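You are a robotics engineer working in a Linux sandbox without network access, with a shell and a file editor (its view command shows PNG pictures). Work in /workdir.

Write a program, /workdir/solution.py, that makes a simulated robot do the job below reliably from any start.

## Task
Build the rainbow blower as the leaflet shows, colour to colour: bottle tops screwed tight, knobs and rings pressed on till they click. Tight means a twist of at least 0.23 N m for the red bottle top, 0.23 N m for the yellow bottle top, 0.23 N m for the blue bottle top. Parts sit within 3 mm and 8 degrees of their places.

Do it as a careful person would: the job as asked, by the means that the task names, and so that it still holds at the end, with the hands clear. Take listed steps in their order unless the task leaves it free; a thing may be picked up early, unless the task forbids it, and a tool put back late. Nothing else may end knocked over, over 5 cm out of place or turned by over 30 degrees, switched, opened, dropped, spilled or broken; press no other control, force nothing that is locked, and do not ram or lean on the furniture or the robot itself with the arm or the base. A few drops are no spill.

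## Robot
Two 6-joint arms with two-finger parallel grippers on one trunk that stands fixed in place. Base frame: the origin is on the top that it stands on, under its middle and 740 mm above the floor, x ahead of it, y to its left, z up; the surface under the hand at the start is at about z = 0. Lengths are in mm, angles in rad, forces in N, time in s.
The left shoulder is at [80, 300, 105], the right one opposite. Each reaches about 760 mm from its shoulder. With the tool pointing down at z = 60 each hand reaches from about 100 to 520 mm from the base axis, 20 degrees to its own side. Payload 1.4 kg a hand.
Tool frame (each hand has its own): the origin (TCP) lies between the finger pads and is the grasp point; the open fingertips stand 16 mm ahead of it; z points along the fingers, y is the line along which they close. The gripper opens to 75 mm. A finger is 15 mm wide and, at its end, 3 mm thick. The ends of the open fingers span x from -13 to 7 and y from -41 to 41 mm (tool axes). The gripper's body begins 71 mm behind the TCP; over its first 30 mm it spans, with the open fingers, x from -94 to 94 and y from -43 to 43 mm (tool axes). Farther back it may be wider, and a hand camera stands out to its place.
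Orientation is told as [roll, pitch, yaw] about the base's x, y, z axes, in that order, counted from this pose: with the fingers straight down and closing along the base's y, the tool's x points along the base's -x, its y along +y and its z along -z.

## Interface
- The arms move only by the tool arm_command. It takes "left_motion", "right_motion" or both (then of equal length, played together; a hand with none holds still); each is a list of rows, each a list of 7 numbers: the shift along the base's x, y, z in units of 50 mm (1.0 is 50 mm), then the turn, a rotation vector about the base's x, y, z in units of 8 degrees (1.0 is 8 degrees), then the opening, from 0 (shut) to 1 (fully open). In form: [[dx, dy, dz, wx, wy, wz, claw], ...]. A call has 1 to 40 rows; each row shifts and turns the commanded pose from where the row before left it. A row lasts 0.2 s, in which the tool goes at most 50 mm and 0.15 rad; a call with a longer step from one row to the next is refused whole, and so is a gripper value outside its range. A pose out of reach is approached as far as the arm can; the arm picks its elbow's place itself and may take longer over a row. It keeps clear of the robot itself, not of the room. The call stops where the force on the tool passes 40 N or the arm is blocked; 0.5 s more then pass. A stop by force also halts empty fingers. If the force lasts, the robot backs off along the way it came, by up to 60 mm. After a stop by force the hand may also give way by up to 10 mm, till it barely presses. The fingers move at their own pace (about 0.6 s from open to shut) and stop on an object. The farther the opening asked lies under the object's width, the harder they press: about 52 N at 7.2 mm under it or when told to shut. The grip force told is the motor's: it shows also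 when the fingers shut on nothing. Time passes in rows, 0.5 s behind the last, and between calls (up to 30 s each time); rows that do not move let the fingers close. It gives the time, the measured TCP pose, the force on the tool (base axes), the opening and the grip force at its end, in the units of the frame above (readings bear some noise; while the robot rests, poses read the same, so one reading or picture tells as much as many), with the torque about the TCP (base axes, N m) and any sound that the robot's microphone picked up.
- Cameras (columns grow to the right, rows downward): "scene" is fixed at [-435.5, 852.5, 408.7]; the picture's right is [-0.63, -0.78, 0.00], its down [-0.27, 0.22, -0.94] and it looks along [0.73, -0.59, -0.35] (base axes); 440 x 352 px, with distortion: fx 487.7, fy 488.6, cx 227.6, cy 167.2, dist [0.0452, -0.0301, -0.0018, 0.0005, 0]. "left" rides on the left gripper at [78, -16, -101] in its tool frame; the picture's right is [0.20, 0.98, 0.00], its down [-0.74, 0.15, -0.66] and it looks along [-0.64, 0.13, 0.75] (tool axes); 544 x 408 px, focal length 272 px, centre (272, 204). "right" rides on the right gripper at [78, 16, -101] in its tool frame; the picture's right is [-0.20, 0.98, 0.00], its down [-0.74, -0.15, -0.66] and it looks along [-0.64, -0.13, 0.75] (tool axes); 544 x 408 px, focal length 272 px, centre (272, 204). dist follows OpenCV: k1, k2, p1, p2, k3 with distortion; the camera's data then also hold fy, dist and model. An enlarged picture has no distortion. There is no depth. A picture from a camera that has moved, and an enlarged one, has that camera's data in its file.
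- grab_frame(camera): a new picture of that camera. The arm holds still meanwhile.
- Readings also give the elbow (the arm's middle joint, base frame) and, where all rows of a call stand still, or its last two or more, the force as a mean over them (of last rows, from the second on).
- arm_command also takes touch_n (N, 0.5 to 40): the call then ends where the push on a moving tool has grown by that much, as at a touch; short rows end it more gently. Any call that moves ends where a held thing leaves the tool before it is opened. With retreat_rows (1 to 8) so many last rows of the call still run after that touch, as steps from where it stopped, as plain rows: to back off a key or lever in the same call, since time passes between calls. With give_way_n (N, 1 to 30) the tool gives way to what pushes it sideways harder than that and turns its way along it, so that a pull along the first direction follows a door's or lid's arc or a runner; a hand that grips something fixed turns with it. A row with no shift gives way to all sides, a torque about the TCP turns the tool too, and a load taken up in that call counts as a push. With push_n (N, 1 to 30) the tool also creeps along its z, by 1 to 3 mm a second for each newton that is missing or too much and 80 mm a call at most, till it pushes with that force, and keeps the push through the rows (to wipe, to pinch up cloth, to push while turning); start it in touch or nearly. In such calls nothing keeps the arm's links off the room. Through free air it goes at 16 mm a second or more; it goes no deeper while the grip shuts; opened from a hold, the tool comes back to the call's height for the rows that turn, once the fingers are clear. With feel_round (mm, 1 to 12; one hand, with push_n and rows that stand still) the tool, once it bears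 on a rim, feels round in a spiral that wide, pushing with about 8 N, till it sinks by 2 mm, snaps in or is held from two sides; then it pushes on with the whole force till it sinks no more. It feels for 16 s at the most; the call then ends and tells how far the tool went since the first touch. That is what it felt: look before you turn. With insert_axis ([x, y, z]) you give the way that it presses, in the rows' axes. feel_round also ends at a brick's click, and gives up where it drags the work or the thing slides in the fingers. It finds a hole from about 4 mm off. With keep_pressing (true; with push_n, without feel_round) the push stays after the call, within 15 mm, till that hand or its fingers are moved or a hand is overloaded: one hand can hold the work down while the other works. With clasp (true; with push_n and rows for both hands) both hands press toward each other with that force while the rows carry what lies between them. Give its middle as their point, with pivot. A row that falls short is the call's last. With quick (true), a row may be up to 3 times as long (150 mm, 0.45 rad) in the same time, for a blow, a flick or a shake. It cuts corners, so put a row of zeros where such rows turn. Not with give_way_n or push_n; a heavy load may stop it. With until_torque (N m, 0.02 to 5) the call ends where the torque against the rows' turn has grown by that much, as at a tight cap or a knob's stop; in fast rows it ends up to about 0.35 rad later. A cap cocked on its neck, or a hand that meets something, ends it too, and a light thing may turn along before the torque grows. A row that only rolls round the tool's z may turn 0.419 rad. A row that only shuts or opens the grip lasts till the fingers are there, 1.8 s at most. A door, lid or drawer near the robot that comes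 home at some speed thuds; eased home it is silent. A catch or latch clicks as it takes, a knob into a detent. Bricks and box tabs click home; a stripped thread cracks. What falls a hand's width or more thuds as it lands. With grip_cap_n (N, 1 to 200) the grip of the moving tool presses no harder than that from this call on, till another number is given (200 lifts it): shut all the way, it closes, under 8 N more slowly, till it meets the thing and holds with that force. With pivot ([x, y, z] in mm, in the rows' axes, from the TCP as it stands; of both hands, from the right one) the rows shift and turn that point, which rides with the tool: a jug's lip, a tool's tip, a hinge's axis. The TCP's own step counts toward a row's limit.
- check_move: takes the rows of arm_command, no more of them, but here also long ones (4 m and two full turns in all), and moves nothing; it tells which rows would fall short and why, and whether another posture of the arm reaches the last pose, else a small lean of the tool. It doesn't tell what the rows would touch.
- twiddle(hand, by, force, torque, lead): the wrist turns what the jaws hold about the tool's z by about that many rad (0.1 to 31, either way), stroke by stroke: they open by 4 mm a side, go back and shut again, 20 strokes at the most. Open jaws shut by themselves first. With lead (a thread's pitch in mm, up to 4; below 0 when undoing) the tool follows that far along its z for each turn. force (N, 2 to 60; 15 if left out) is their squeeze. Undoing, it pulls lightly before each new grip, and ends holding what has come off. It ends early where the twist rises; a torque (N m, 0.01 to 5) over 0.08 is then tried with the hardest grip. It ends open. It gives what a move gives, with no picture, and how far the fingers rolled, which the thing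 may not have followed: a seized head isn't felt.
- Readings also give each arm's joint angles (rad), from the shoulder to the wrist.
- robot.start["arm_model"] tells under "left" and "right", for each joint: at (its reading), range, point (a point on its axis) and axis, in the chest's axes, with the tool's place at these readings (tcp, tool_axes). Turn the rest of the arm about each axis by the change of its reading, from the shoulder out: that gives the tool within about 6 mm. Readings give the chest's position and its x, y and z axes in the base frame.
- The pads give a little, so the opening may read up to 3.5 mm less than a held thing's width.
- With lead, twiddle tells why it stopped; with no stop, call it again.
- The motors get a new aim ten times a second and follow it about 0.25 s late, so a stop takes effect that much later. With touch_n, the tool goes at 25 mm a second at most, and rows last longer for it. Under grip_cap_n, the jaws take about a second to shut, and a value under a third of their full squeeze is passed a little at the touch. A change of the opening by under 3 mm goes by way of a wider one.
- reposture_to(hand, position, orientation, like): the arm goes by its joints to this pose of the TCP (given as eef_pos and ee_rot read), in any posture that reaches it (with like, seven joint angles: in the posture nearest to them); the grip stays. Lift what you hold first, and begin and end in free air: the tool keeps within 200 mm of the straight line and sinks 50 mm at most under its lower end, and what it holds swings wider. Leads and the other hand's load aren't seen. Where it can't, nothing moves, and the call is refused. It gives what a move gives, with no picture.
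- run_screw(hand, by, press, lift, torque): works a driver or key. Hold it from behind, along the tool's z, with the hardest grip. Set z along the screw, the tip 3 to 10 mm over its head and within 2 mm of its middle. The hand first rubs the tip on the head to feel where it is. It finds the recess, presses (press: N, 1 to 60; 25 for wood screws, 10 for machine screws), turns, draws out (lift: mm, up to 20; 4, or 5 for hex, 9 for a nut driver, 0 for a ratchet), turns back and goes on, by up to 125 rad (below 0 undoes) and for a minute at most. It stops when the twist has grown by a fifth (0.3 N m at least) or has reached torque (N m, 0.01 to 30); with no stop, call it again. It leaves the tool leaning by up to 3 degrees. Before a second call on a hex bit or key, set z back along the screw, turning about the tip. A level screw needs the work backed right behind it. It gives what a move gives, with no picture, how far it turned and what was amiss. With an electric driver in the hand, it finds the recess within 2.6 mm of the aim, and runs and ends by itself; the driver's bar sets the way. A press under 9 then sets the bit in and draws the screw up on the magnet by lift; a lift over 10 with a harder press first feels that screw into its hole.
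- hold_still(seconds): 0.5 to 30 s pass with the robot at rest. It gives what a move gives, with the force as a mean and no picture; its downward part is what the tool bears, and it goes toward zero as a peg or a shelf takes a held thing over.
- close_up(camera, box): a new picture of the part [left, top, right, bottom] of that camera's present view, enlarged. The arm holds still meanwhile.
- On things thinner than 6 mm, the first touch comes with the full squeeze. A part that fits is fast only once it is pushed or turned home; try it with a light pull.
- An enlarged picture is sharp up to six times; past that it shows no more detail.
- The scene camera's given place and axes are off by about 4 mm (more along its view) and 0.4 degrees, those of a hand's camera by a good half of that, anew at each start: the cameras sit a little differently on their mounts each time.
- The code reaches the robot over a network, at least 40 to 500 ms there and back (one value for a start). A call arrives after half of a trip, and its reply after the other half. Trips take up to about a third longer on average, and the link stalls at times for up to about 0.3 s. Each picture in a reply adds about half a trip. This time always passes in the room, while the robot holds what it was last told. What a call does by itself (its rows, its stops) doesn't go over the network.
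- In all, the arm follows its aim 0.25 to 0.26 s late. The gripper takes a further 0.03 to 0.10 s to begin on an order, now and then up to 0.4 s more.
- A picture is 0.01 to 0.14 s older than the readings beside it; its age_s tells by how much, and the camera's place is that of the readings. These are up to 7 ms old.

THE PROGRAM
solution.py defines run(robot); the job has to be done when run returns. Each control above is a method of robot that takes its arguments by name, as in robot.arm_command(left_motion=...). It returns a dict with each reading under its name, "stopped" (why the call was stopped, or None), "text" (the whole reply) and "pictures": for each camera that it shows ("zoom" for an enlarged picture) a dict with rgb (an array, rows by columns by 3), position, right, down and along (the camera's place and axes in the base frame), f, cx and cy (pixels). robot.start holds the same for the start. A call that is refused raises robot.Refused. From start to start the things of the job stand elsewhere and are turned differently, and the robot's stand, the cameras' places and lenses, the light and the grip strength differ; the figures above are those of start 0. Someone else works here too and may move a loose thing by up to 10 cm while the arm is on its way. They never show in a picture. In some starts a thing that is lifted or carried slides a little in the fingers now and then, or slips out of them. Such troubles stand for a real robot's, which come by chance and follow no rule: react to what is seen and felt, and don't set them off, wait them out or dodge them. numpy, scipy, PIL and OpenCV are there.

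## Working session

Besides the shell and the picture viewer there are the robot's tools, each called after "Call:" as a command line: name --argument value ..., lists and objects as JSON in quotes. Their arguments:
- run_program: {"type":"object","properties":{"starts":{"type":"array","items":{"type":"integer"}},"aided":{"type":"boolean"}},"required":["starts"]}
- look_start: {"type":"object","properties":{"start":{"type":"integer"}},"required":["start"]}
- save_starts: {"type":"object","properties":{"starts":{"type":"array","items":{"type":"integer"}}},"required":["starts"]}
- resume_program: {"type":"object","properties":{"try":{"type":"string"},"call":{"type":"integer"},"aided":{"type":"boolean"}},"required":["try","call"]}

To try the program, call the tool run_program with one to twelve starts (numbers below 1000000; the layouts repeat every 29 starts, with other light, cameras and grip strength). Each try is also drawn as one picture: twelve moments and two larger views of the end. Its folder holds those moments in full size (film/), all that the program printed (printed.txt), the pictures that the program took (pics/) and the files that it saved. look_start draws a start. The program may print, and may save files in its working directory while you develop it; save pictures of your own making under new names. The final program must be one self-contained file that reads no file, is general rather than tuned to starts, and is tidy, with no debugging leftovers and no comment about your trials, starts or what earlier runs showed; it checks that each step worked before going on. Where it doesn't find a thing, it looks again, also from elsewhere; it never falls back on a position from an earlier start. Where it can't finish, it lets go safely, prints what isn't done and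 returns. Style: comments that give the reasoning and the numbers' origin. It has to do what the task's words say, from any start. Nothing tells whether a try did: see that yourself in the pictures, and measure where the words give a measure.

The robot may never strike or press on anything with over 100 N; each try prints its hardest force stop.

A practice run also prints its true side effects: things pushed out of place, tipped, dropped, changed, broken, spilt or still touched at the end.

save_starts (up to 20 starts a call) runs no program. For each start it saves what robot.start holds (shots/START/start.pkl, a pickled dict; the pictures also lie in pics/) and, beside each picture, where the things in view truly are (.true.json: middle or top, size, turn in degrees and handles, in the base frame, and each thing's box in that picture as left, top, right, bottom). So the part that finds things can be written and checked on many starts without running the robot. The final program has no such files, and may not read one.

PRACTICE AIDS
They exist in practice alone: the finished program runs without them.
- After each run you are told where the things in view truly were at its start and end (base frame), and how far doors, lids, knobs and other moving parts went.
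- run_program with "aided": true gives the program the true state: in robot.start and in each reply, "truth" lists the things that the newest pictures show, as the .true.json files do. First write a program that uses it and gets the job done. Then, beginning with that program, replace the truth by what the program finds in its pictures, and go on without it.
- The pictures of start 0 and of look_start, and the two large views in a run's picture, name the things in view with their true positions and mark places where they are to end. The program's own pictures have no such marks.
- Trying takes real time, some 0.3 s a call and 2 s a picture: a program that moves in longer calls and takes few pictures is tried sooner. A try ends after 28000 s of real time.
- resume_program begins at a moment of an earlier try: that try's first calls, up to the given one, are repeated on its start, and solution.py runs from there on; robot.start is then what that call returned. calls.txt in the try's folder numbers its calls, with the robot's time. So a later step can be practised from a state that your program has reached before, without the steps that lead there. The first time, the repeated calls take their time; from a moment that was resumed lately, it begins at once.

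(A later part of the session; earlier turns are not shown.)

```bash
cd /workdir && cat src/30_things.py src/40_vision.py
```

```text
# ---------------------------------------------------------------------------------------------
# The kit (sizes measured in enlarged pictures of the parts)
# ---------------------------------------------------------------------------------------------

RED, YELLOW, BLUE, WHITE = range(4)
COLOUR_NAMES = ('red', 'yellow', 'blue', 'white')
OWN, DULL, UNSURE, NOTHING = -1, -2, -3, -4     # the thing's colour; none of these; either; air

# A shape is a stack of tubes: inner radius, outer radius, foot, top, colour. Its origin is the
# middle of its foot as it stands in the leaflet. Of a bottle top only the band is drawn, the rest
# is clear; the band's inside is washed out by the plastic, and a valve's upright side mirrors the
# mat, so their colours are unsure.
SHAPES = {
    'knob': [(0, 11.35, 0.5, 15.8, OWN), (0, 11.9, 15.8, 18.2, OWN), (0, 11.2, 18.2, 19.2, OWN)],
    'valve': [(0, 13.3, 0, 2.1, UNSURE), (7.5, 13.3, 2.1, 2.3, OWN), (0, 7, 2.3, 25.7, UNSURE),
              (0, 7, 25.7, 25.9, OWN), (0, 5.6, 25.9, 27.7, OWN)],
    'bottle': [(26.3, 26.4, 54.3, 70.9, OWN), (26.1, 26.3, 54.3, 70.9, UNSURE)],
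    'pad': [(0, 23, 0, 7.4, DULL), (0, 26.1, 7.4, 10.2, OWN), (0, 25.5, 10.2, 12, OWN)],
    'ring': [(26.8, 29.4, 0.5, 2, OWN), (26.8, 30.05, 2, 19.1, OWN), (22.7, 30, 19.1, 20.1, OWN)],
    'socket': [(14.05, 18.25, 0, 12.7, OWN), (14.7, 18.3, 12.7, 13.5, OWN)],
    'spindle': [(13.3, 17.05, 0, 0.2, OWN), (0, 4, 0, 12, UNSURE)],
}
COLLAR = CIRCLE * 13 + [0, 0, 13]          # the thin coloured ring on a bottle top's neck
# The whole body as a stack of drums (radius, foot, top): what it rests on, what to keep clear of.
BODIES = {'knob': [(12, 0, 20)], 'valve': [(13.5, 0, 2.3), (7, 2.3, 28)],
          'bottle': [(14.5, 0, 24), (21, 24, 42), (26.5, 42, 84)],
          'pad': [(23, 0, 7.4), (26, 7.4, 13)], 'ring': [(30.25, 0, 21)]}
BULK = {kind: np.max(drums, axis=0)[::2] for kind, drums in BODIES.items()}     # radius and height
ON_ITS_SIDE = {kind: (105 if kind == 'valve' else 90) * DEG for kind in BODIES}     # its tilt then
KINDS = tuple(BODIES)                      # in the leaflet's order
COLOURS = (RED, YELLOW, BLUE)
# The air box's origin is on the table under the yellow socket; x runs from red to blue.
BOX_TOP, SOCKET_PITCH, SPINDLE_ROW = 32., 95., -59.
BOX_MIDDLE, BOX_HALF = (0., -22., 16.), (135., 60., 16.)
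# Height of a part's foot over the box's top where it clears everything (a bottle top's neck passes
# over the valve's stem), where it meets its seat's rim, under which it is surely inside, where it
# comes to rest, and where the pictures show it once it is home; and its hardest push, in N.
Seat = namedtuple('Seat', 'clear rim inside rest home push')
SEATS = {'knob': Seat(14., 14., 7., 0., 1., 20.), 'valve': Seat(14., 14., 7., 0., 0., 4.),
         'bottle': Seat(28., 14., 11.5, 9., 2.5, 5.), 'pad': Seat(87., 87., 85., 81., 81., 4.),
         'ring': Seat(94., 94., 86., 77., 76., 20.)}
CLICKING = ('knob', 'ring')


def on_box(fitting, colour):
    """Where that colour's 'socket' or 'spindle' stands on the box."""
    return shift((colour - YELLOW) * SOCKET_PITCH, SPINDLE_ROW * (fitting == 'spindle'), BOX_TOP)


def tubes_of(kind, colour, place=(0, 0, 0)):
    x, y, z = place
    return [(x, y, inner, outer, foot + z, top + z, colour if shade == OWN else shade)
            for inner, outer, foot, top, shade in SHAPES[kind]]


class Thing:
    def __init__(self, kind, colour, pose):
        self.kind, self.colour, self.pose = kind, colour, pose
        self.seat = None                   # once on the box: its pose there
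        self.fast = False                  # pressed or screwed home
        if kind == 'box':
            tubes = [(x, BOX_MIDDLE[Y], 0, BOX_HALF[Y], 0, BOX_TOP - 0.3, DULL) for x in (-75, 0, 75)]
            for fitting in ('socket', 'spindle'):
                for hue in COLOURS:
                    tubes += tubes_of(fitting, hue, on_box(fitting, hue)[:3, 3])
        else:
            tubes = tubes_of(kind, colour)
        self.tubes = np.array(tubes, float)
        self.radius = (norm(self.tubes[:, :2]) + self.tubes[:, 3]).max()
        painted = self.tubes[self.tubes[:, 6] >= 0]
        self.paint_height = painted[painted[:, 3].argmax(), 4:6].mean()

    def __str__(self):
        words = {'knob': 'knob', 'valve': 'check valve', 'bottle': 'bottle top',
                 'pad': 'terry pad', 'ring': 'clamp ring', 'box': 'air box'}
        shade = '' if self.colour in (None, WHITE) else COLOUR_NAMES[self.colour] + ' '
        return shade + words.get(self.kind, self.kind)

    def at(self, pose):
        return Thing(self.kind, self.colour, pose)

    def end_for_end(self):
        """The same turned over, with its paint still in the same place."""
        return self.at(self.pose @ shift(z=self.tubes[:, 4].min() + self.tubes[:, 5].max()) @ about(Y, np.pi))

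    def painted_over(self):
        """The same with its own colour all over."""
        thing = self.at(self.pose)
        thing.tubes[:, 6] = self.colour
        return thing

    def grown(self, margin):
        """Its painted tubes alone, thickened by that much all round."""
        thing = self.at(self.pose)
        thing.tubes = self.tubes[self.tubes[:, 6] != DULL] + margin * np.array([0, 0, -1, 1, -1, 1, 0])
        thing.tubes[:, 2] = np.maximum(thing.tubes[:, 2], 0)
        return thing

    @property
    def place(self):
        return self.pose[:3, 3]

    @property
    def paint_middle(self):
        return self.place + self.pose[:3, Z] * self.paint_height

    @property
    def middle(self):
        return self.place + self.pose[:3, Z] * BULK[self.kind][1] / 2

    @property
    def lowest(self):
        angle = tilt(self.pose)
        return self.place[Z] + min(z * np.cos(angle) - radius * np.sin(angle)
                                   for radius, *ends in BODIES[self.kind] for z in ends)

    def lying(self, angle, towards, place):
        """Its pose when tipped by that angle towards a heading, resting on a place under its middle."""
        tipped = self.at(about(Z, towards) @ about(Y, angle))
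        return shift(*place - np.r_[tipped.middle[:2], tipped.lowest]) @ tipped.pose

    def meet(self, eye, rays):
        """For each ray from the eye: how far it runs to the thing (or inf), and the colour there."""
        eye, rays = (eye - self.place) @ self.pose[:3, :3], rays @ self.pose[:3, :3]
        x, y, inner, outer, foot, top, _ = self.tubes.T[:, :, None]
        rise = np.where(abs(rays[:, Z]) < 1e-9, 1e-9, rays[:, Z])
        enter, leave = np.sort([(foot - eye[Z]) / rise, (top - eye[Z]) / rise], axis=0)
        dx, dy, flat = eye[X] - x, eye[Y] - y, rays[:, X] ** 2 + rays[:, Y] ** 2 + 1e-12
        closest = -(dx * rays[:, X] + dy * rays[:, Y]) / flat
        miss = dx ** 2 + dy ** 2 - closest ** 2 * flat
        wall, bore = (np.sqrt(np.maximum(r ** 2 - miss, 0) / flat) for r in (outer, inner))
        run = np.maximum(enter, closest - wall)
        run = np.where(abs(run - closest) < bore, closest + bore, run)
        run = np.where((wall > 0) & (run <= np.minimum(leave, closest + wall)) & (run > 0), run, np.inf)
        return run.min(0), self.tubes[run.argmin(0), 6].astype(int)


def is_upright(part):
    return tilt(part.pose) < 10 * DEG


def cast(things, eye, rays):
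    """For each ray: depth, colour and index of the first thing that it meets."""
    depth, colour = np.full(len(rays), np.inf), np.full(len(rays), NOTHING)
    owner = np.full(len(rays), -1)
    for index, thing in enumerate(things):
        run, shade = thing.meet(eye, rays)
        first = run < depth
        depth[first], colour[first], owner[first] = run[first], shade[first], index
    return depth, colour, owner


# ---------------------------------------------------------------------------------------------
# Seeing
# ---------------------------------------------------------------------------------------------

MAT_TINT = np.array([-0.22, 0.])      # log(red / green), log(blue / green) of the mat in white light
# A finger in the hand frame, slice by slice: z, its far edge in x, its thickness. The near edge is
# at x = -7.
FINGER = [(-16., 5., 2.5), (12., 31., 7.), (54., 92., 23.5), (72., 94., 23.5)]


def tints(rgb):
    logs = np.log(rgb + 6)            # the 6 keeps the grain of dark pixels from passing for colour
    return logs[..., 0] - logs[..., 1], logs[..., 2] - logs[..., 1]


def is_mat(a, b, _brightness=None):
    return (a < -0.13) & (a > -0.35) & (abs(b) < 0.12)


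def mat_balance(rgb):
    """Gains that undo the light's and the camera's cast, and the mat's brightness in red."""
    a, b = tints(rgb[::4, ::4].astype(np.float32))
    mat = (a < -0.09) & (abs(b) < 0.25)
    if mat.mean() < 0.03:
        return np.ones(3, np.float32), float(np.median(rgb[..., 0]))
    cast_a, cast_b = np.clip(np.array([np.median(a[mat]), np.median(b[mat])]) - MAT_TINT, -0.15, 0.15)
    gains = np.exp(-np.float32([cast_a, 0, cast_b]))
    return gains, float(np.median(rgb[::4, ::4, 0][mat]) * gains[0])


class View:
    """A picture of a hand camera, and where that camera truly was."""

    def __init__(self, arm, picture, whole=None):
        self.arm = arm
        # The camera's told place and the hand's reading agree within 1.5 mm, unless the arm has crept on.
        told = camera_pose(picture) @ inverse(arm.told_mount)
        if norm(gap(told, hand_pose(arm.side, arm.read))[:3]) > 2:
            arm.read = joints_for(arm.side, told)
        self.read = arm.read
        # An enlarged picture may show no mat, and takes its balance from the whole one.
        self.gains, self.mat = (whole.gains, whole.mat) if whole else mat_balance(picture['rgb'])
        self.rgb = picture['rgb'].astype(np.float32) * self.gains
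        self.size = np.array(self.rgb.shape[1::-1])
        self.focal, self.centre = picture['f'], np.array([picture['cx'], picture['cy']]) - 0.5
        self.sightings = []
        self.opening = arm.opening
        self.locate()

    def locate(self):
        """Places the view by what is now known of the arm's errors."""
        self.pose = self.arm.camera(self.read, self.arm.error)
        self.axes, self.eye = self.pose[:3, :3], self.pose[:3, 3]
        self.hand_pose = self.arm.pose_at(self.read)
        self.hand, self.blobs = self.hand_mask(self.opening), {}

    def project(self, points):
        local = (points - self.eye) @ self.axes
        return local[..., :2] / np.maximum(local[..., 2:], 1) * self.focal + self.centre

    def depth(self, points):
        return (points - self.eye) @ self.axes[:, Z]

    def rays(self, pixels):
        flat = (pixels - self.centre) / self.focal
        return np.concatenate([flat, np.ones(flat.shape[:-1] + (1,))], -1) @ self.axes.T

    def on_level(self, pixels, height):
        rays = self.rays(pixels)
        return self.eye + rays * ((height - self.eye[Z]) / np.minimum(rays[..., 2:], -0.02))

    def hand_mask(self, opening):
        """The pixels that the gripper may hide, with 1.2 mm to spare."""
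        rail = max(40, opening / 2 + 23)
        solids = [np.array([(x, y, z) for x in (-6, 94) for y in (-rail, rail) for z in (68, 86)])]
        for way in (-1, 1):
            slices = [[(x, way * (opening / 2 + y), z) for x in (-7, far) for y in (0, thick)]
                      for z, far, thick in FINGER]
            solids += [np.array(low + high) for low, high in zip(slices[:-1], slices[1:])]
        mask = np.zeros(self.rgb.shape[:2], np.uint8)
        for solid in solids:
            grown = (solid[:, None] + 1.2 * np.vstack([np.eye(3), -np.eye(3)])).reshape(-1, 3)
            outline = np.clip(self.project(apply(self.hand_pose, grown)), -2e4, 2e4)
            cv2.fillConvexPoly(mask, cv2.convexHull(np.int32(np.round(outline))), 1)
        return mask > 0

    def shows(self, pixels, border=0):
        """Whether pixels are inside the picture and not behind the gripper."""
        inside = ((pixels >= border) & (pixels <= self.size - 1 - border)).all(-1)
        column, row = np.moveaxis(np.int32(np.clip(np.round(pixels), 0, self.size - 1)), -1, 0)
        return inside & ~self.hand[row, column]

    def clearness(self, points):
        """From 0 to 1: how well it would show a part at each of these points."""
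        shown = self.shows(self.project(points), 20) & (self.depth(points) > 50)
        return shown * np.exp(-(norm(points - self.eye) / 450) ** 4)

    def blur(self, point):
        """By how much the view may misplace a part there, for the errors left after calibration."""
        return 5 + (norm(point - self.eye) / 75) ** 2

    def sample(self, pixels):
        pixels = pixels.astype(np.float32)
        return cv2.remap(self.rgb, pixels[..., 0], pixels[..., 1], cv2.INTER_LINEAR,
                         borderMode=cv2.BORDER_REPLICATE)

    def strength(self, rgb, colour):
        """Above 0 where pixels have that colour. The limits lie between the tints of the paints
        (red 1.2, -0.1; yellow 0.2, -1.4; blue -0.55, 0.6), the wood (0.4, -0.6) and the mat."""
        a, b = tints(rgb)
        if colour == RED:
            return a + np.minimum(b, 0) - 0.35
        if colour == YELLOW:
            return -b - 1.6 * np.maximum(a, 0) - 0.3
        if colour == BLUE:
            return b - 0.25
        neutral = 3 * np.minimum(np.minimum(a + 0.11, 0.2 - a), 0.25 - abs(b))
        return np.minimum(neutral, np.log((rgb[..., 0] + 1) / (1.05 * self.mat)))

    def on_mat(self, place, radius):
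        """Whether there is mat around a place; there is none round the leaflet's drawings."""
        pixels = self.project(place * [1, 1, 0] + np.vstack([CIRCLE * (radius + 8), CIRCLE * (radius + 25)]))
        return is_mat(*tints(self.sample(pixels[None])[0, self.shows(pixels)])).sum() > 9

    def patches(self, colour):
        """The picture's connected patches of a colour, numbered from 1."""
        if colour not in self.blobs:
            mask = np.uint8((self.strength(self.rgb, colour) > 0) & ~self.hand)
            # Closing bridges glints on a bottle top and the holes in a valve's flange.
            mask = cv2.morphologyEx(mask, cv2.MORPH_CLOSE, np.ones((3, 3), np.uint8))
            self.blobs[colour] = cv2.connectedComponents(mask)[1].astype(np.int16)
        return self.blobs[colour]

    def near(self, thing, things):
        """Those of the things that may hide this one or adjoin it in the picture."""
        def cone(item):
            to = item.place + item.pose[:3, Z] * item.tubes[:, 5].max() / 2 - self.eye
            return unit(to), np.hypot(item.radius, item.tubes[:, 5].max() / 2) / norm(to)
        way, width = cone(thing)
        return [other for other in things if other is not thing
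                and norm(cone(other)[0] - way) < 1.2 * (cone(other)[1] + width)]


class Match:
    """Compares the pixels that a thing should colour in a view with those that have its colour."""

    def __init__(self, view, thing, others=()):
        self.score = self.shown = 0.
< truncated lines 301-362 >
...* np.arccos(outer / away)
                for z in np.linspace(foot, top, int(np.clip((top - foot) * per_mm / 2, 2, 16)) + 2)[1:-1]:
                    points.append((x + outer * np.cos(turn), y + outer * np.sin(turn), z))
                    ways.append((0, 0, 1))
        colours += [int(colour)] * (len(points) - before)
    points, ways, colours = np.array(points), np.array(ways), np.array(colours)
    placed = apply(thing.pose, points)
    pixels, depth = view.project(placed), view.depth(placed)
    normals = unit(view.project(apply(thing.pose, points + 0.05 * ways)) - pixels)[:, ::-1] * [1, -1]

    def beside(distance):
        return cast([thing, *others], view.eye, view.rays(pixels + distance * normals))

    (_, left, left_owner), (_, right, right_owner) = beside(0.6), beside(-0.6)
    flipped = (left == colours) & (left_owner == 0)
    keep = flipped != ((right == colours) & (right_owner == 0))
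    normals[flipped] *= -1
    (out_depth, outside, _), (_, inside, owner) = beside(2.5), beside(-1.5)
    keep &= (inside == colours) & (owner == 0) & (outside != colours) & (outside != UNSURE)
    keep &= (out_depth > depth - 3) & (depth > 20) & view.shows(pixels, 4)
    return points[keep], normals[keep], colours[keep]


def find_edges(view, pixels, normals, colours, reach):
    """How far along each normal the paint really ends, within reach pixels, and whether it does."""
    steps = np.arange(-reach - 1.5, reach + 1.6, 0.5)
    profile = view.sample(pixels[:, None] + steps[:, None] * normals[:, None])
    paint = np.zeros(profile.shape[:2], np.float32)
    for colour in set(colours):
        paint[colours == colour] = np.clip(view.strength(profile[colours == colour], colour), -0.3, 0.3)
    # White is bright in every channel. The running maximum from outside fills the flange's holes.
    white = np.clip(np.log((profile[colours == WHITE].min(-1) + 6) / (view.mat + 6)), -0.6, 0.7)
    paint[colours == WHITE] = np.maximum.accumulate(white[:, ::-1], axis=1)[:, ::-1]
    drop, steps = paint[:, :-6] - paint[:, 6:], steps[3:-3]
    best = (drop * (1 - 0.5 * abs(steps) / reach)).argmax(1)
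    found, offsets = drop[np.arange(len(best)), best] > 0.15, steps[best]
    # The edge lies where a blurred pixel is half paint and half background.
    steps = np.arange(-2.5, 2.51, 0.25)
    for _ in range(3):
        profile = view.sample(pixels[:, None] + (offsets[:, None] + steps)[..., None] * normals[:, None])
        dull = np.where(colours == WHITE, 0.5, 0.85)[:, None, None]     # hue counts more than shade
        profile = profile - dull * profile.mean(-1, keepdims=True)
        outside = profile[:, -3:].mean(1, keepdims=True)
        contrast = profile[:, :3].mean(1, keepdims=True) - outside
        share = ((profile - outside) * contrast).sum(-1) / ((contrast ** 2).sum(-1) + 1e-6)
        offsets = offsets + np.clip((np.clip(share, 0, 1)[:, 2:-2].mean(1) - 0.5) * 4.25, -1.2, 1.2)
    return offsets, found


class Fit:
    """Moves a thing till its outline lies on the edges in the views.

    doubt: how far the first guess may be off, in shift and turn along the base's axes.
    reaches: how far to look for the edges in each round, in pixels of a whole picture.
    A seventh unknown is the width by which blur and glare seem to swell the paint."""

    def __init__(self, views, thing, others, doubt, reaches=(5, 3, 2)):
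        guess, swell = thing.pose, 0.
        prior = np.diag(1 / np.r_[doubt, 0.3] ** 2)
        self.support, self.count, self.certainty = 0., 0, np.zeros((6, 6))
        for reach in reaches:
            edges, expected = [], 0
            for view in views:
                points, normals, colours = outline(view, thing, view.near(thing, others))
                expected += len(points)
                if len(points):
                    zoom = np.sqrt(view.focal / 272)
                    pixels = view.project(apply(thing.pose, points))
                    offsets, found = find_edges(view, pixels, normals, colours, round(reach * zoom ** 2))
                    edges.append((view, zoom, points[found], normals[found],
                                  (pixels + offsets[:, None] * normals)[found]))
            if sum(len(edge[2]) for edge in edges) < 8:
                self.support, self.count = 0., 0
                return
            for width in np.maximum(reach / np.array([2, 3.5, 5, 6.5]), 0.45):
                matrix, vector, self.count = np.zeros((7, 7)), np.zeros(7), 0
                for view, zoom, points, normals, targets in edges:
                    placed = apply(thing.pose, points)
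                    local = (placed - view.eye) @ view.axes
                    miss = ((targets - view.project(placed)) * normals).sum(1) / zoom - swell
                    slope = np.c_[normals, -(normals * local[:, :2]).sum(1) / local[:, Z]] @ view.axes.T
                    slope *= view.focal / local[:, 2:] / zoom
                    slope = np.c_[slope, np.cross(placed - thing.place, slope), np.ones(len(miss))]
                    weight = 1 / (1 + (miss / width) ** 2) ** 2 / (1.5 * width) ** 2
                    matrix += slope.T @ (slope * weight[:, None])
                    vector += slope.T @ (weight * miss)
                    self.count += int((abs(miss) < 0.8).sum())
                # Nothing shows how a round thing is turned about its own axis; that stays as it is.
                spin = np.r_[0, 0, 0, thing.pose[:3, Z], 0] * (0 if thing.kind == 'box' else 1e3)
                step = np.linalg.solve(matrix + prior + np.outer(spin, spin), vector + prior @ np.r_[gap(thing.pose, guess), -swell])
                thing.pose, swell = nudge(thing.pose, step[:6]), swell + step[6]
            self.support = self.count / expected
        # What the edges alone say about the pose, as the inverse of a covariance.
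        self.certainty = matrix[:6, :6] - np.outer(matrix[6, :6], matrix[6, :6]) / (matrix[6, 6] + prior[6, 6])


def spot_upright(view, slack, known=()):
    """All upright parts and box fittings that the view shows besides known ones, each with its Fit.

    slack: by how much the view's height over the table may be wrong."""
    found = []
    for colour in (*COLOURS, WHITE):
        patches = view.patches(colour)
        areas = np.bincount(patches.ravel())
        explained = {0, *(number for shade, number in known if shade == colour)}
        for number in np.argsort(-areas):
            if number in explained or areas[number] < 24:
                continue
            pixels = np.argwhere(patches == number)[:, ::-1]
            tried = []
            for kind in ['valve'] if colour == WHITE else set(SHAPES) - {'valve'}:
                level = BOX_TOP if kind in ('socket', 'spindle') else 0.
                thing = Thing(kind, colour, np.eye(4))
                place = view.on_level(pixels.mean(0), level + thing.paint_height)
                if norm(place - view.eye) > 620:
                    continue
                across = np.ptp(view.on_level(pixels, level + thing.paint_height)
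                                @ unit(np.cross(place - view.eye, [0, 0, 1]) + 1e-6))
                if 0.6 < across / (2 * thing.radius) < 1.45 and (level or view.on_mat(place, thing.radius)):
                    thing.pose = shift(place[X], place[Y], level)
                    tried.append((slide_onto(view, thing, patch=pixels).score, level, thing))
            fitted = []
            for score, level, thing in sorted(tried, key=lambda entry: -entry[0])[:2]:
                if score > 0.3:
                    fit = Fit([view], thing, [], [30, 30, slack / 2, slack / 600, slack / 600, 1])
                    match = Match(view, thing)
                    if (match.score > 0.58 and match.shown > 0.6 and fit.support > 0.5
                            and abs(thing.place[Z] - level) < slack + 8):
                        fitted.append((match.score + fit.support - abs(thing.place[Z] - level) / slack / 5,
                                       thing, fit, match))
            if fitted:
                _, thing, fit, match = max(fitted, key=lambda entry: entry[0])
                explained |= set(match.numbers)
                found.append((thing, fit))
    return found


def collar_share(view, bottle):
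    """How much of a bottle top's collar shows in its colour, clear of the band."""
    near = 1.3 * np.mgrid[-2:3, -2:3].reshape(2, -1).T * view.focal / view.depth(bottle.place)
    pixels = (view.project(apply(bottle.pose, COLLAR))[:, None] + near).reshape(-1, 2)
    band = bottle.grown(1.5).meet(view.eye, view.rays(pixels))[0]
    painted = view.strength(view.sample(pixels[None])[0], bottle.colour) > 0
    return (painted & view.shows(pixels) & np.isinf(band)).reshape(len(COLLAR), -1).any(1).mean()


def end_face(view, knob):
    """How unevenly the end that a knob should show is lit, and whether it is plainly the other end.

    A flat face varies by about 2 % in brightness, the round side by 15 % or more. Only the foot
    has a bore, which is less than half as bright."""
    facing = unit(view.eye - knob.middle) @ knob.pose[:3, Z]
    rings = CIRCLE * np.array([2, 7, 9.5])[:, None, None] + [0, 0, 19 * (facing > 0)]
    light = np.log(view.sample(view.project(apply(knob.pose, rings))).max(-1) + 6)
    light -= np.median(light[1:])
    uneven, bore = abs(light[1:]).mean(), light[0].mean() < -0.4
    note('face', facing, float(uneven), float(light[0].mean()))
    return uneven, uneven < 0.07 and abs(facing) > 0.5 and bore == (facing > 0)


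def likelihood(view, part, level):
    """What speaks for or against a pose, besides the fit of its outline."""
    worth = 0.05 * is_upright(part) - abs(part.lowest - level) / 60      # few things float or sink
    if part.kind == 'knob':
        # Its outline suits four poses. Left to itself it rests on an end or on its side.
        uneven, wrong_end = end_face(view, part)
        worth -= 1.5 * uneven + 0.3 * wrong_end + 0.15 * abs(np.sin(2 * tilt(part.pose)))
    if part.kind == 'bottle':
        # The band looks the same from both ends. A bottle top that lies freely has its neck down,
        # 79 degrees from upright; any pose past that needs the collar as a witness.
        collar = min(collar_share(view, part) / 0.25, 1)
        worth += 0.2 * collar - 0.7 * (1 - collar) * (tilt(part.pose) > 84 * DEG)
    return worth


def spot_anyhow(view, part, patch, others, levels):
    """The pose of a part that lies any way round on one of these levels, and how well it suits a
    patch in a close-up: about 2 at best."""
    tried = []
    for level in levels:
        for angle in np.array([0, 30, 60, 90, 105, 140, 180]) * DEG:
            for towards in TURNS[::4] if 0 < angle < np.pi else [0]:
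                guess = part.at(part.lying(angle, towards, np.array([0, 0, level])))
                middle = guess.paint_middle
                guess.pose = shift(*view.on_level(patch.mean(0), middle[Z]) - middle) @ guess.pose
                tried.append((slide_onto(view, guess, others, patch).score, level, guess))
    tried.sort(key=lambda entry: -entry[0])
    rated = []
    for _, level, guess in tried[:10] + [entry for entry in tried[10:] if tilt(entry[2].pose) == 0]:
        fit = Fit([view], guess, others, [20, 20, 10, 0.2, 0.2, 0.2], (8, 5, 3, 2, 1))
        worth = fit.support * (fit.count > 25) + Match(view, guess, others).score
        for seen in [guess] + [guess.end_for_end()] * (part.kind in ('knob', 'bottle')):
            # One view tells distance poorly, so a small gap to the level is closed along the ray.
            ray, sunk = seen.middle - view.eye, (level - seen.lowest) * (abs(level - seen.lowest) < 12)
            rated.append((worth + likelihood(view, seen, level), shift(*ray * sunk / ray[Z]) @ seen.pose))
    rated.sort(key=lambda entry: -entry[0])
    worth, pose = rated[0]
    shown = Match(view, part.at(pose), others).shown       # many poses suit a part that is half hidden
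    note('anyhow', str(part), [(round(float(w), 2), round(tilt(p) / DEG), round(p[Z, 3])) for w, p in rated[:4]], shown, rated[0][1][:3, 2:].T)
    return worth - 1.2 * max(0, 0.7 - shown), pose


def best_cover(view, thing, poses):
    """The first of these poses that puts most of the thing's painted rims on their colour."""
    cover = np.zeros(len(poses))
    for x, y, inner, outer, foot, top, colour in thing.tubes[thing.tubes[:, 6] >= 0]:
        rim = CIRCLE[::3] * max(outer - 1.5, (inner + outer) / 2) + [x, y, 0]
        rim[::2, Z], rim[1::2, Z] = foot + 0.1 * (top - foot), top - 0.1 * (top - foot)
        pixels = view.project(apply(poses, rim))
        column, row = np.moveaxis(np.int32(np.clip(pixels, 0, view.size - 1)), -1, 0)
        painted = view.patches(int(colour))[row, column] > 0
        cover += (view.shows(pixels) * np.where(painted, 1, -0.3)).sum(-1)
    return poses[cover.argmax()]


def guesses_near(view, part, others):
    """Poses to try for a part that may show up to 24 mm beside its mapped place, the best first."""
    nearby = shift(*np.array(sorted(np.mgrid[-24:25:2, -24:25:2].reshape(2, -1).T, key=norm)).T)
    guesses = [part.at(part.pose), part.at(best_cover(view, part, nearby @ part.pose)), part]
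    slide_onto(view, guesses[0], others)
    return [guess.pose for guess in sorted(guesses, key=lambda guess: -Match(view, guess, others).score)]


def find_mount(arm, views):
    """Corrects the camera's place on the gripper by where it sees the open fingertips.

    The fingers stay put from view to view, so they are dark where every view is dark."""
    view = views[0]
    across, along = np.meshgrid(np.arange(-22, 22, 0.25), np.arange(22, -26, -0.25))
    matrix, vector = np.zeros((3, 3)), np.zeros(3)
    for way in (-1, 1):
        tip = np.array([-4.7, way * (FULL_OPENING / 2 + 1), -15.7])      # its rounded corner
        end, root = view.project(apply(view.hand_pose, np.array([tip, tip + [0, 2 * way, 20]])))
        up = unit(end - root)
        pixels = end + across[..., None] * [-up[1], up[0]] + along[..., None] * up
        levels = np.array([v.sample(pixels)[..., 1] / v.mat for v in views])
        level = levels.max(0)
        limit = (np.median(level[:20]) + np.percentile(level[-30:], 10)) / 2
        numbers = cv2.connectedComponents(np.uint8(level < limit))[1]
        finger = numbers == np.bincount(numbers[-1], numbers[-1] > 0).argmax()
        row = np.argmax(finger.sum(1) >= 10)                  # 2.5 pixels: the tip's own width
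        if not 4 < row < len(finger) - 20 or finger[row + 16].sum() > 70:
            return
        ray = view.rays(pixels[row, int(np.flatnonzero(finger[row + 8]).mean())])
        ray = unit(ray @ view.hand_pose[:3, :3])
        square = np.eye(3) - np.outer(ray, ray)
        matrix += square
        vector += square @ tip
    place = np.linalg.solve(matrix, vector)
    if norm(place - arm.mount[:3, 3]) < 12:    # five times the mount's usual error
        arm.mount = make_pose(arm.mount[:3, :3], place)
```

```bash
cd /workdir && sed -n 145,215p src/40_vision.py; cat src/50_world.py
```

```text
    """Compares the pixels that a thing should colour in a view with those that have its colour."""

    def __init__(self, view, thing, others=()):
        self.score = self.shown = 0.
        self.numbers = self.due = self.seen = []
        if thing.colour == WHITE and tilt(thing.pose) > 20 * DEG:      # its sides no longer mirror the mat
            thing = thing.painted_over()
        corners = [(x * r, y * r, z) for r, *ends in thing.tubes[:, 3:6]
                   for x in (-1, 1) for y in (-1, 1) for z in ends]
        corners = apply(thing.pose, np.array(corners))
        if view.depth(corners).min() < 20:
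            return
        spots = view.project(corners)
        low, high = spots.min(0), spots.max(0)
        low, high, step = low - 0.15 * (high - low), high + 0.15 * (high - low), (high - low).max() / 44
        step = max(1, int(step))
        pixels = np.mgrid[int(low[0]):int(high[0]) + 1:step,
                          int(low[1]):int(high[1]) + 1:step].reshape(2, -1).T
        _, colour, owner = cast([thing, *others], view.eye, view.rays(pixels))
        due = (colour == thing.colour) & (owner == 0)
        whole = cast([thing], view.eye, view.rays(pixels))[1] == thing.colour if others else due
        judged = view.shows(pixels) & (colour != UNSURE) & ((colour != thing.colour) | due)
        pixels, due = pixels[judged], due[judged]
        if due.sum() < 8:
            return
        numbers = view.patches(thing.colour)[pixels[:, 1], pixels[:, 0]]
        self.numbers = np.unique(numbers[due & (numbers > 0)])
        seen = np.isin(numbers, self.numbers)
        self.score = (seen & due).sum() / (seen | due).sum()
        self.shown = due.sum() / max(1, whole.sum())
        self.due, self.seen = pixels[due], pixels[seen]


def slide_onto(view, thing, others=(), patch=None):
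    """Shifts a guess on its level till its paint is centred on a patch, or on what it overlaps."""
    match = Match(view, thing, others)
    for _ in range(3):
        patch = match.seen if patch is None else patch
        if not len(patch) or not len(match.due):
            break
        middle = thing.paint_middle
        aim = view.project(middle) + patch.mean(0) - match.due.mean(0)
        thing.pose = shift(*(view.on_level(aim, middle[Z]) - middle)) @ thing.pose
        match, patch = Match(view, thing, others), None
    return match


def outline(view, thing, others):
    """Points on the thing (in its frame) where its paint ends against something else, with the
    outward direction in the picture and the paint's colour."""
    if thing.colour == WHITE:              # its sides stand out too, by brightness if not by tint
        thing = thing.painted_over()
    eye = (view.eye - thing.place) @ thing.pose[:3, :3]
    points, ways, colours = [], [], []
    for x, y, inner, outer, foot, top, colour in thing.tubes[thing.tubes[:, 6] >= 0]:
        before = len(points)
        per_mm = view.focal / norm(eye - [x, y, foot]) / 3            # one point in three pixels
        for radius in {inner, outer} - {0}:
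            turn = np.linspace(0, 2 * np.pi, int(np.clip(2 * np.pi * radius * per_mm, 24, 100)), False)
            for z in (foot, top) if top - foot > 0.3 else (top,):
                points += list(np.c_[x + radius * np.cos(turn), y + radius * np.sin(turn), z + 0 * turn])
                ways += list(np.c_[-np.sin(turn), np.cos(turn), 0 * turn])
        away = np.hypot(eye[X] - x, eye[Y] - y)
        if away > outer and top - foot > 3:                           # the two sides of the wall
            for way in (-1, 1):
                turn = np.arctan2(eye[Y] - y, eye[X] - x) + way * np.arccos(outer / away)
                for z in np.linspace(foot, top, int(np.clip((top - foot) * per_mm / 2, 2, 16)) + 2)[1:-1]:
                    points.append((x + outer * np.cos(turn), y + outer * np.sin(turn), z))
                    ways.append((0, 0, 1))
        colours += [int(colour)] * (len(points) - before)
    points, ways, colours = np.array(points), np.array(ways), np.array(colours)
# ---------------------------------------------------------------------------------------------
# The map, and the arms' reading errors
# ---------------------------------------------------------------------------------------------

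# From one pose to the next a joint's play (most in the first and last) changes its error by:
JOINT_PLAY = np.array([0.17, 0.08, 0.08, 0.1, 0.1, 0.2]) * DEG
TRUNK = [(49, 0, 60), (35, 60, 110), (23, 110, 700)]       # the robot's column, as drums


class Mark:
    """Something that stood upright and still through several views: x, y, z and heading."""

    def __init__(self, thing):
        self.state = np.r_[thing.place[:2], 0., heading(thing.pose)]
        self.height_doubt = 5. if thing.kind == 'bottle' else 0.2     # it may stand in the holder

    @property
    def pose(self):
        return shift(*self.state[:3]) @ about(Z, self.state[3])


def add_sighting(view, mark, thing, fit, offset=np.eye(4)):
    """Keeps a fitted pose in the camera's frame, where later corrections don't change it."""
    turn = np.kron(np.eye(2), view.axes)
    doubt = np.linalg.inv(turn.T @ fit.certainty @ turn + np.diag([1e-4] * 3 + [1.] * 3))
    doubt += np.diag([0.3, 0.3, 0.6, 0.1 * DEG, 0.1 * DEG, 0.1 * DEG]) ** 2     # the shapes' own error
    view.sightings.append((mark, offset, inverse(view.pose) @ thing.pose,
                           np.linalg.cholesky(np.linalg.inv(doubt)).T))


def calibrate(arms, views, tolerances=(4, 4)):
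    """Finds the reading errors and the marks' places with which all sightings agree best.

    tolerances: for each round, how many mm a sighting may be off and still count half."""
    views = [view for view in views if view.sightings]
    marks = list({id(s[0]): s[0] for view in views for s in view.sightings}.values())
    size = len(ERROR_SIZE)
    first = {id(item): size * i for i, item in enumerate(arms)}
    first.update({id(mark): size * len(arms) + 4 * i for i, mark in enumerate(marks)})
    prior = 1 / np.concatenate([ERROR_SIZE] * len(arms) + [[1e3, 1e3, m.height_doubt, 10] for m in marks]) ** 2
    trials = np.vstack([np.zeros(size), np.diag(ERROR_SIZE) / 100])
    for tolerance in tolerances:
        matrix = np.diag(prior)
        vector = -prior * np.concatenate([arm.error for arm in arms] + [m.state * [0, 0, 1, 0] for m in marks])
        for view in views:
            cameras = view.arm.camera(view.read, view.arm.error + trials)
            camera, sway = cameras[0], gap(cameras[0], cameras[1:]).T / (ERROR_SIZE / 100)
            turn = np.kron(np.eye(2), camera[:3, :3])
            slopes, misses, plays = [], [], []
            for mark, offset, local, root in view.sightings:
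                seen, due = camera @ local, mark.pose @ offset
                miss, way = gap(seen, due), seen[:3, 3] - camera[:3, 3]
                whiten = root @ turn.T / np.hypot(1, norm(np.cross(miss[:3], unit(way))) / tolerance) ** 2
                lever = np.eye(6)
                lever[:3, 3:] = np.cross(way, np.eye(3))
                slope = np.zeros((6, len(prior)))
                a, m = first[id(view.arm)], first[id(mark)]
                slope[:, a:a + size] = lever @ sway
                slope[:3, m:m + 3] = -np.eye(3)
                slope[:, m + 3] = -np.r_[np.cross([0, 0, 1], due[:3, 3] - mark.state[:3]), 0, 0, 1]
                slopes.append(whiten @ slope)
                misses.append(whiten @ miss)
                plays.append(whiten @ lever @ sway[:, :6] * JOINT_PLAY)
            slope, play = np.vstack(slopes), np.vstack(plays)
            weighted = np.linalg.solve(np.eye(len(play)) + play @ play.T, slope).T
            matrix += weighted @ slope
            vector += weighted @ np.concatenate(misses)
        step = np.linalg.solve(matrix, vector)
        for arm in arms:
            arm.set_error(arm.error + step[first[id(arm)]:][:size])
        for mark in marks:
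            mark.state = mark.state + step[first[id(mark)]:][:4]


def worth(group):
    """How well (view, thing, fit) entries attest a thing: one clear sighting gives 40 to 60."""
    return sum(fit.support ** 3 * min(fit.count, 60) for _, _, fit in group)


def groups(spots, radius):
    """Sorts such entries into groups that lie together, the best attested first."""
    spots, result = list(spots), []
    while spots:
        group = max(([s for s in spots if norm((s[1].place - seed[1].place)[:2]) < radius]
                     for seed in spots), key=worth)
        spots = [s for s in spots if s not in group]
        result.append(group)
    return result


def middle_of(group):
    return np.median([thing.place for _, thing, _ in group], axis=0)


def box_through(places, radius):
    """The box pose that suits most of the fittings found, {(fitting, colour): place}, or None."""
    model = np.array([on_box(*key)[:2, 3] for key in places])
    seen = np.array([place[:2] for place in places.values()])
    best, most = None, 2.
    for i in range(len(seen)):
        for j in range(i):
            (a, b), (c, d) = seen[i] - seen[j], model[i] - model[j]
            pose = about(Z, np.arctan2(b, a) - np.arctan2(d, c))
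            pose[:2, 3] = (seen[i] + seen[j] - pose[:2, :2] @ (model[i] + model[j])) / 2
            votes = (1 / (1 + (norm(model @ pose[:2, :2].T + pose[:2, 3] - seen) / radius) ** 4)).sum()
            if votes > most:
                best, most = pose, votes
    return best


class Solid:
    """A block (three half sizes) or an upright drum (radius and half height) to keep clear of."""

    def __init__(self, pose, half):
        self.pose, self.half = pose, np.array(half, float)

    def distance(self, points):
        local = abs((points - self.pose[:3, 3]) @ self.pose[:3, :3])
        if len(self.half) == 2:
            local = np.stack([np.hypot(local[..., X], local[..., Y]), local[..., Z]], -1)
        beyond = local - self.half
        return norm(np.maximum(beyond, 0)) + np.minimum(beyond.max(-1), 0)


def drums(pose, stack):
    return [Solid(pose @ shift(z=(foot + top) / 2), (radius, (top - foot) / 2)) for radius, foot, top in stack]


def solids_of(thing):
    if thing.kind == 'box':
        nipple = Solid(thing.pose @ shift(BOX_HALF[X] + 10, BOX_MIDDLE[Y], 16), (10, 5, 5))
        return [Solid(thing.pose @ shift(*BOX_MIDDLE), BOX_HALF), nipple] + [
            Solid(thing.pose @ on_box(fitting, colour) @ shift(z=7), (radius, 7))
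            for fitting, radius in (('socket', 18.3), ('spindle', 4)) for colour in COLOURS]
    return drums(thing.pose, BODIES[thing.kind])


class World:
    """Both arms and everything on the table."""

    def __init__(self, robot):
        self.robot = robot
        self.arms = [Arm(robot, side) for side in FOOT]
        self.views = []                    # the whole pictures that serve the calibration
        self.box, self.parts, self.furniture = None, [], []
        self.sides = None                  # the table's ends in y
        self.cells = None                  # points all over the table ...
        self.unsure = None                 # ... and how likely each is to hide a missing part
        self.glimpses = Counter()          # how often a missing part has been seen too poorly

    @property
    def things(self):
        return [self.box, *self.parts] if self.box else []

    def look(self, arm):
        return View(arm, arm.listen(self.robot.grab_frame(camera=arm.side))['pictures'][arm.side])

    def enlarge(self, view, point, across):
        """A close-up, that many mm across, around a point that the view shows."""
        size = view.size * np.clip(across * view.focal / view.depth(point) / view.size[1], 1 / 5, 0.9)
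        corner = np.clip(view.project(point) - size / 2, 0, view.size - size)
        box = [int(v) for v in (*corner, *(corner + size))]
        reply = view.arm.listen(self.robot.close_up(camera=view.arm.side, box=box))
        return View(view.arm, reply['pictures']['zoom'], view)

    def recalibrate(self, tolerances=(3,)):
        calibrate(self.arms, self.views, tolerances)

    def map_parts(self, rounds):
        """Finds box and upright parts in the views, and calibrates the arms by them.

        Each round names how far heights and places may still be wrong."""
        for slack, radius in rounds:
            spots = {}
            for view in self.views:
                view.sightings = []
                for thing, fit in spot_upright(view, slack):
                    spots.setdefault((thing.kind, thing.colour), []).append((view, thing, fit))
            found = {key: groups(entries, radius) for key, entries in spots.items()}
            pose = box_through({key: middle_of(found[key][0]) for key in found if key[0] not in KINDS},
                               radius / 2)
            if pose is None:
                raise Trouble('the air box was not seen')
            self.box, self.parts = Thing('box', None, pose), []
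            self.box.mark = Mark(self.box)
            for key, candidates in found.items():
                for group in candidates[:3 if key[0] == 'valve' else 1]:
                    if key[0] in KINDS:
                        if worth(group) < 25:      # the sliver of a larger part can pass for a small one
                            break
                        part = Thing(*key, shift(*middle_of(group)))
                        part.mark = Mark(part)
                        self.parts.append(part)
                    for view, thing, fit in group:
                        if key[0] in KINDS:
                            add_sighting(view, part.mark, thing, fit)
                        else:
                            thing.pose = thing.pose @ about(Z, heading(pose) - heading(thing.pose))
                            add_sighting(view, self.box.mark, thing, fit, on_box(*key))
            self.recalibrate(np.geomspace(radius * 0.7, 3, 4))
            for view in self.views:
                view.locate()
            for thing in self.things:
                thing.pose = thing.mark.pose

    def map_furniture(self):
        """Finds the table's sides, the leaflet and the wooden holder in a plan of the views."""
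        cell = 4.
        plan = np.moveaxis(np.mgrid[-80:840:cell, -1000:1000:cell], 0, -1)

        def share(test, height):
            points = np.dstack([plan, np.full(plan.shape[:2], height)])
            seen, passed = np.zeros((2,) + plan.shape[:2])
            for view in self.views:
                pixels = view.project(points)
                shown = view.shows(pixels) & (view.depth(points) > 50) & (norm(points - view.eye) < 750)
                rgb = view.sample(pixels)
                seen += shown
                passed += shown & test(*tints(rgb), rgb[..., 0] / view.mat)
            return passed / np.maximum(seen, 1)

        def tidy(mask, width):
            return cv2.morphologyEx(np.uint8(mask), cv2.MORPH_OPEN, np.ones((width, width), np.uint8))

        mat = tidy(share(is_mat, 0.) > 0.24, 3)
        sides = plan[0, mat.sum(0) * cell > 150, Y]
        self.sides = sides.min(), sides.max()
        self.cells = np.mgrid[20:620:30, sides.min():sides.max():30, 10:11].reshape(3, -1).T
        self.unsure = 0.1 + np.prod([1 - 0.8 * view.clearness(self.cells) for view in self.views], axis=0)
        self.furniture = [Solid(shift(400, y, 0), (900, 100, 900)) for y in (sides.min() - 100, sides.max() + 100)]
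        # The leaflet's foot is where the mat gives way to paper; above it the sheet leans back.
        paper = share(lambda a, b, bright: (a > -0.1) & (a < 0.2) & (abs(b) < 0.3) & (bright > 0.9), 0.) > 0.5
        hidden = tidy(cv2.morphologyEx(np.uint8(paper), cv2.MORPH_CLOSE, np.ones((9, 9), np.uint8))
                      & (mat == 0) & (plan[..., X] > 450), 7)
        foot = np.array([plan[row, column] for column, row in enumerate(hidden.argmax(0))
                         if 0 < plan[row, column, X] < 700 and sides.min() + 50 < plan[row, column, Y] < sides.max() - 50])
        if len(foot) > 25:
            lines = [(slope, np.median(foot[:, X] - slope * foot[:, Y])) for slope in np.arange(-0.3, 0.3, 0.01)]
            on_line = [abs(foot[:, X] - slope * foot[:, Y] - x) < 6 for slope, x in lines]
            best = max(range(len(lines)), key=lambda i: on_line[i].sum())
            (slope, x), ends = lines[best], np.percentile(foot[on_line[best], Y], [2, 98])
            self.furniture.append(Solid(shift(x + slope * ends.mean(), ends.mean()) @ about(Z, -np.arctan(slope))
                                        @ about(Y, 15 * DEG) @ shift(60, 0, 130), (62, np.ptp(ends) / 2 + 20, 155)))
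        wood = share(lambda a, b, _: (a > 0.15) & (a < 0.7) & (b < -0.25) & (b > -1) & (b > -2.6 * a), 21.) > 0.55
        wood = tidy(cv2.morphologyEx(np.uint8(wood), cv2.MORPH_CLOSE, np.ones((7, 7), np.uint8)), 5)
        count, numbers = cv2.connectedComponents(wood)
        for number in range(1, count):
            (x, y), size, turn = cv2.minAreaRect(np.float32(plan[numbers == number]))
            if 120 < max(size) < 320 and min(size) < 100 and x > 0 and sides.min() < y < sides.max():
                self.furniture.append(Solid(shift(x, y, 10.5) @ about(Z, turn * DEG),
                                            (size[0] / 2 + 2, size[1] / 2 + 2, 10.5)))

    def move_box(self, pose):
        """Keeps the box flat on the table, and takes along what is on it."""
        self.box.pose = shift(*pose[:2, 3]) @ about(Z, heading(pose))
        for part in self.parts:
            if part.seat is not None:
                part.pose = self.box.pose @ part.seat

    def others(self, view, *these):
        """All things but these, with held ones where the hand has them."""
        for arm in self.arms:
            if arm.held:
                arm.held.pose = (view.hand_pose if arm is view.arm else arm.pose) @ arm.grasp
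        return [thing for thing in self.things if thing not in these]

    def sight_box(self, view, afresh=False):
        """The box's pose as this view has it, or None. What is fixed to it counts as part of it."""
        fixed = [part for part in self.parts if part.fast and part.kind in ('knob', 'bottle', 'ring')]
        box = self.box.at(self.box.pose)
        box.tubes = np.vstack([box.tubes] + [tubes_of(p.kind, p.colour, p.seat[:3, 3]) for p in fixed])
        if afresh:                         # as far as someone may have moved it, and a little more
            x, y, turn = np.mgrid[-120:121:5, -120:121:5, -30:31:3].reshape(3, -1)
            box.pose = best_cover(view, box, box.pose @ shift(x, y) @ about(Z, turn * DEG))
        guess = box.pose
        fit = Fit([view], box, self.others(view, self.box, *fixed), [5, 5, 3, 0.01, 0.01, 0.03], (10, 6, 3, 2))
        note('box', fit.support, fit.count, gap(guess, box.pose) / [1, 1, 1, DEG, DEG, DEG])
        if fit.support < 0.45 or fit.count < 60:
            return None
        self.move_box(box.pose)
        return box.pose

    def sight(self, view, part, guesses, doubt, favour=0.):
        """The part's pose as a close-up has it, or None if it is near none of the guesses.

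        favour: by how much another guess has to fit better than the first."""
        others = self.others(view, part)
        first = part.at(guesses[0]).paint_middle
        zoom = self.enlarge(view, (first + part.paint_middle) / 2,
                            2.2 * BULK[part.kind][0] + 40 + norm(first - part.paint_middle))
        best, support = None, 0.55
        for guess in guesses:
            seen = part.at(guess)
            fit = Fit([zoom], seen, others, doubt, (8, 4, 2, 1))
            note('sight', str(part), fit.support, fit.count, gap(part.pose, seen.pose) / [1, 1, 1, DEG, DEG, DEG])
            if fit.support > support and fit.count > 14:
                best, support = seen, fit.support + favour * (guess is guesses[0])
                if fit.support > 0.8:
                    break
        if best and part.kind == 'knob' and end_face(zoom, best)[1]:
            best = best.end_for_end()
        return best and best.pose

    def follow_moves(self, view):
        """Follows upright parts that someone has put elsewhere, as far as the view shows them."""
        known, unseen = set(), []
        for part in self.others(view, self.box):
            guess, near = part.at(part.pose), view.near(part, self.things)
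            loose = part.seat is None and part is not view.arm.held
            match = slide_onto(view, guess, near) if loose else Match(view, guess, near)
            if not loose or (match.score > 0.4 and norm(guess.place - part.place) < view.blur(part.place)):
                known |= {(part.colour, number) for number in match.numbers}
            else:
                unseen.append(part)
        for thing, fit in spot_upright(view, 4, known):
            alike = [part for part in unseen if (part.kind, part.colour) == (thing.kind, thing.colour)
                     and norm(part.place - thing.place) < 130]
            if alike and fit.count > 15:
                part = min(alike, key=lambda part: norm(part.place - thing.place))
                unseen.remove(part)
                if norm(part.place - thing.place) > view.blur(part.place):
                    note('moved', str(part), thing.place - part.place, fit.support, fit.count)
                    part.pose = shift(*thing.place[:2], thing.place[Z] * (thing.place[Z] > 4))

    def missing(self):
        """Kind and colour of each part of the kit that isn't on the map."""
        kit = [(kind, WHITE if kind == 'valve' else colour) for kind in KINDS for colour in COLOURS]
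        return list(Counter(kit) - Counter((part.kind, part.colour) for part in self.parts))

    def lose(self, part):
        """Takes a part off the map; it is to be looked for around its last place."""
        self.parts.remove(part)
        self.suspect(part.middle, 90)

    def suspect(self, place, radius):
        self.unsure += 5 * np.exp(-(norm(self.cells[:, :2] - place[:2]) / radius) ** 2)

    def suspect_strays(self):
        """Leads the search to where the views show a missing part's colour."""
        for colour in {colour for _, colour in self.missing()}:
            for view in self.views:
                for _, place in self.strays(view, colour):
                    self.suspect(place, 50)

    def over_box(self, point):
        return (abs(apply(inverse(self.box.pose), point) - BOX_MIDDLE)[:2] < np.add(BOX_HALF[:2], 10)).all()

    def strays(self, view, colour):
        """Pixels and likely place of each patch of a colour that isn't on the map, the largest first."""
        tops = [part.place for part in self.parts if part.kind == 'bottle' and part.fast]
        mask = view.patches(colour) > 0
        pixels = np.argwhere(mask)[:, ::-1]
        for thing in self.others(view):
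            if thing.colour in (colour, None):
                grown = thing.grown(view.blur(thing.place) / 4)
                pixels = pixels[np.isinf(grown.meet(view.eye, view.rays(pixels))[0])]
        mask[:] = False
        mask[pixels[:, 1], pixels[:, 0]] = True
        count, numbers, sizes, middles = cv2.connectedComponentsWithStats(np.uint8(mask))
        patches = []
        for number in np.argsort(-sizes[1:, 4]) + 1:
            place = view.on_level(middles[number], BOX_TOP + SEATS['pad'].rim)
            if not any(norm((place - top)[:2]) < 32 for top in tops):
                place = view.on_level(middles[number], 20.)
            area = sizes[number, 4] * (view.depth(place) / view.focal) ** 2      # in square mm
            if (sizes[number, 4] > 40 and 110 < area < 6000 and norm(place - view.eye) < 520
                    and (view.on_mat(place, 25) or self.over_box(place))):
                patches.append((np.argwhere(numbers == number)[:, ::-1], place))
        return patches

    def levels(self, view, part, patch):
        """The heights of what a part may rest on if it shows in that patch: table, box and its seat."""
        return [0.] + [level for level in sorted({BOX_TOP, BOX_TOP + SEATS[part.kind].rest})
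                       if self.over_box(view.on_level(patch.mean(0), level + part.paint_height))]

    def find_missing(self, view):
        """Examines stray patches in close-ups, and maps the missing parts among them."""
        for colour in {colour for _, colour in self.missing()}:
            for _, place in self.strays(view, colour)[:3]:
                wanted = [Thing(kind, hue, np.eye(4)) for kind, hue in self.missing() if hue == colour]
                if not wanted:
                    break
                zoom = self.enlarge(view, place, 40 + 1.5 * max(BULK[part.kind].max() for part in wanted))
                patch = min((pixels for pixels, _ in self.strays(zoom, colour)), default=None,
                            key=lambda pixels: norm(pixels.mean(0) - zoom.project(place)) / len(pixels))
                if patch is None:
                    continue
                score, pose, part = max(
                    ((*spot_anyhow(zoom, part, patch, self.others(zoom), self.levels(zoom, part, patch)), part)
                     for part in wanted), key=lambda entry: entry[0])
                # An unlucky angle gives a poor and perhaps wrong fit, so such a place is looked at
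                # again. Less is asked each time, as a part may be half hidden from everywhere.
                part.pose = pose
                if score > max(1.7 - 0.1 * self.glimpses[str(part)], 1.3):
                    self.parts.append(part)
                    del self.glimpses[str(part)]
                elif score > 1:
                    self.glimpses[str(part)] += 1
                    self.suspect(part.middle, 50)

    def solids(self, without=()):
        return drums(np.eye(4), TRUNK) + self.furniture + [
            solid for thing in self.things if thing not in without for solid in solids_of(thing)]
```

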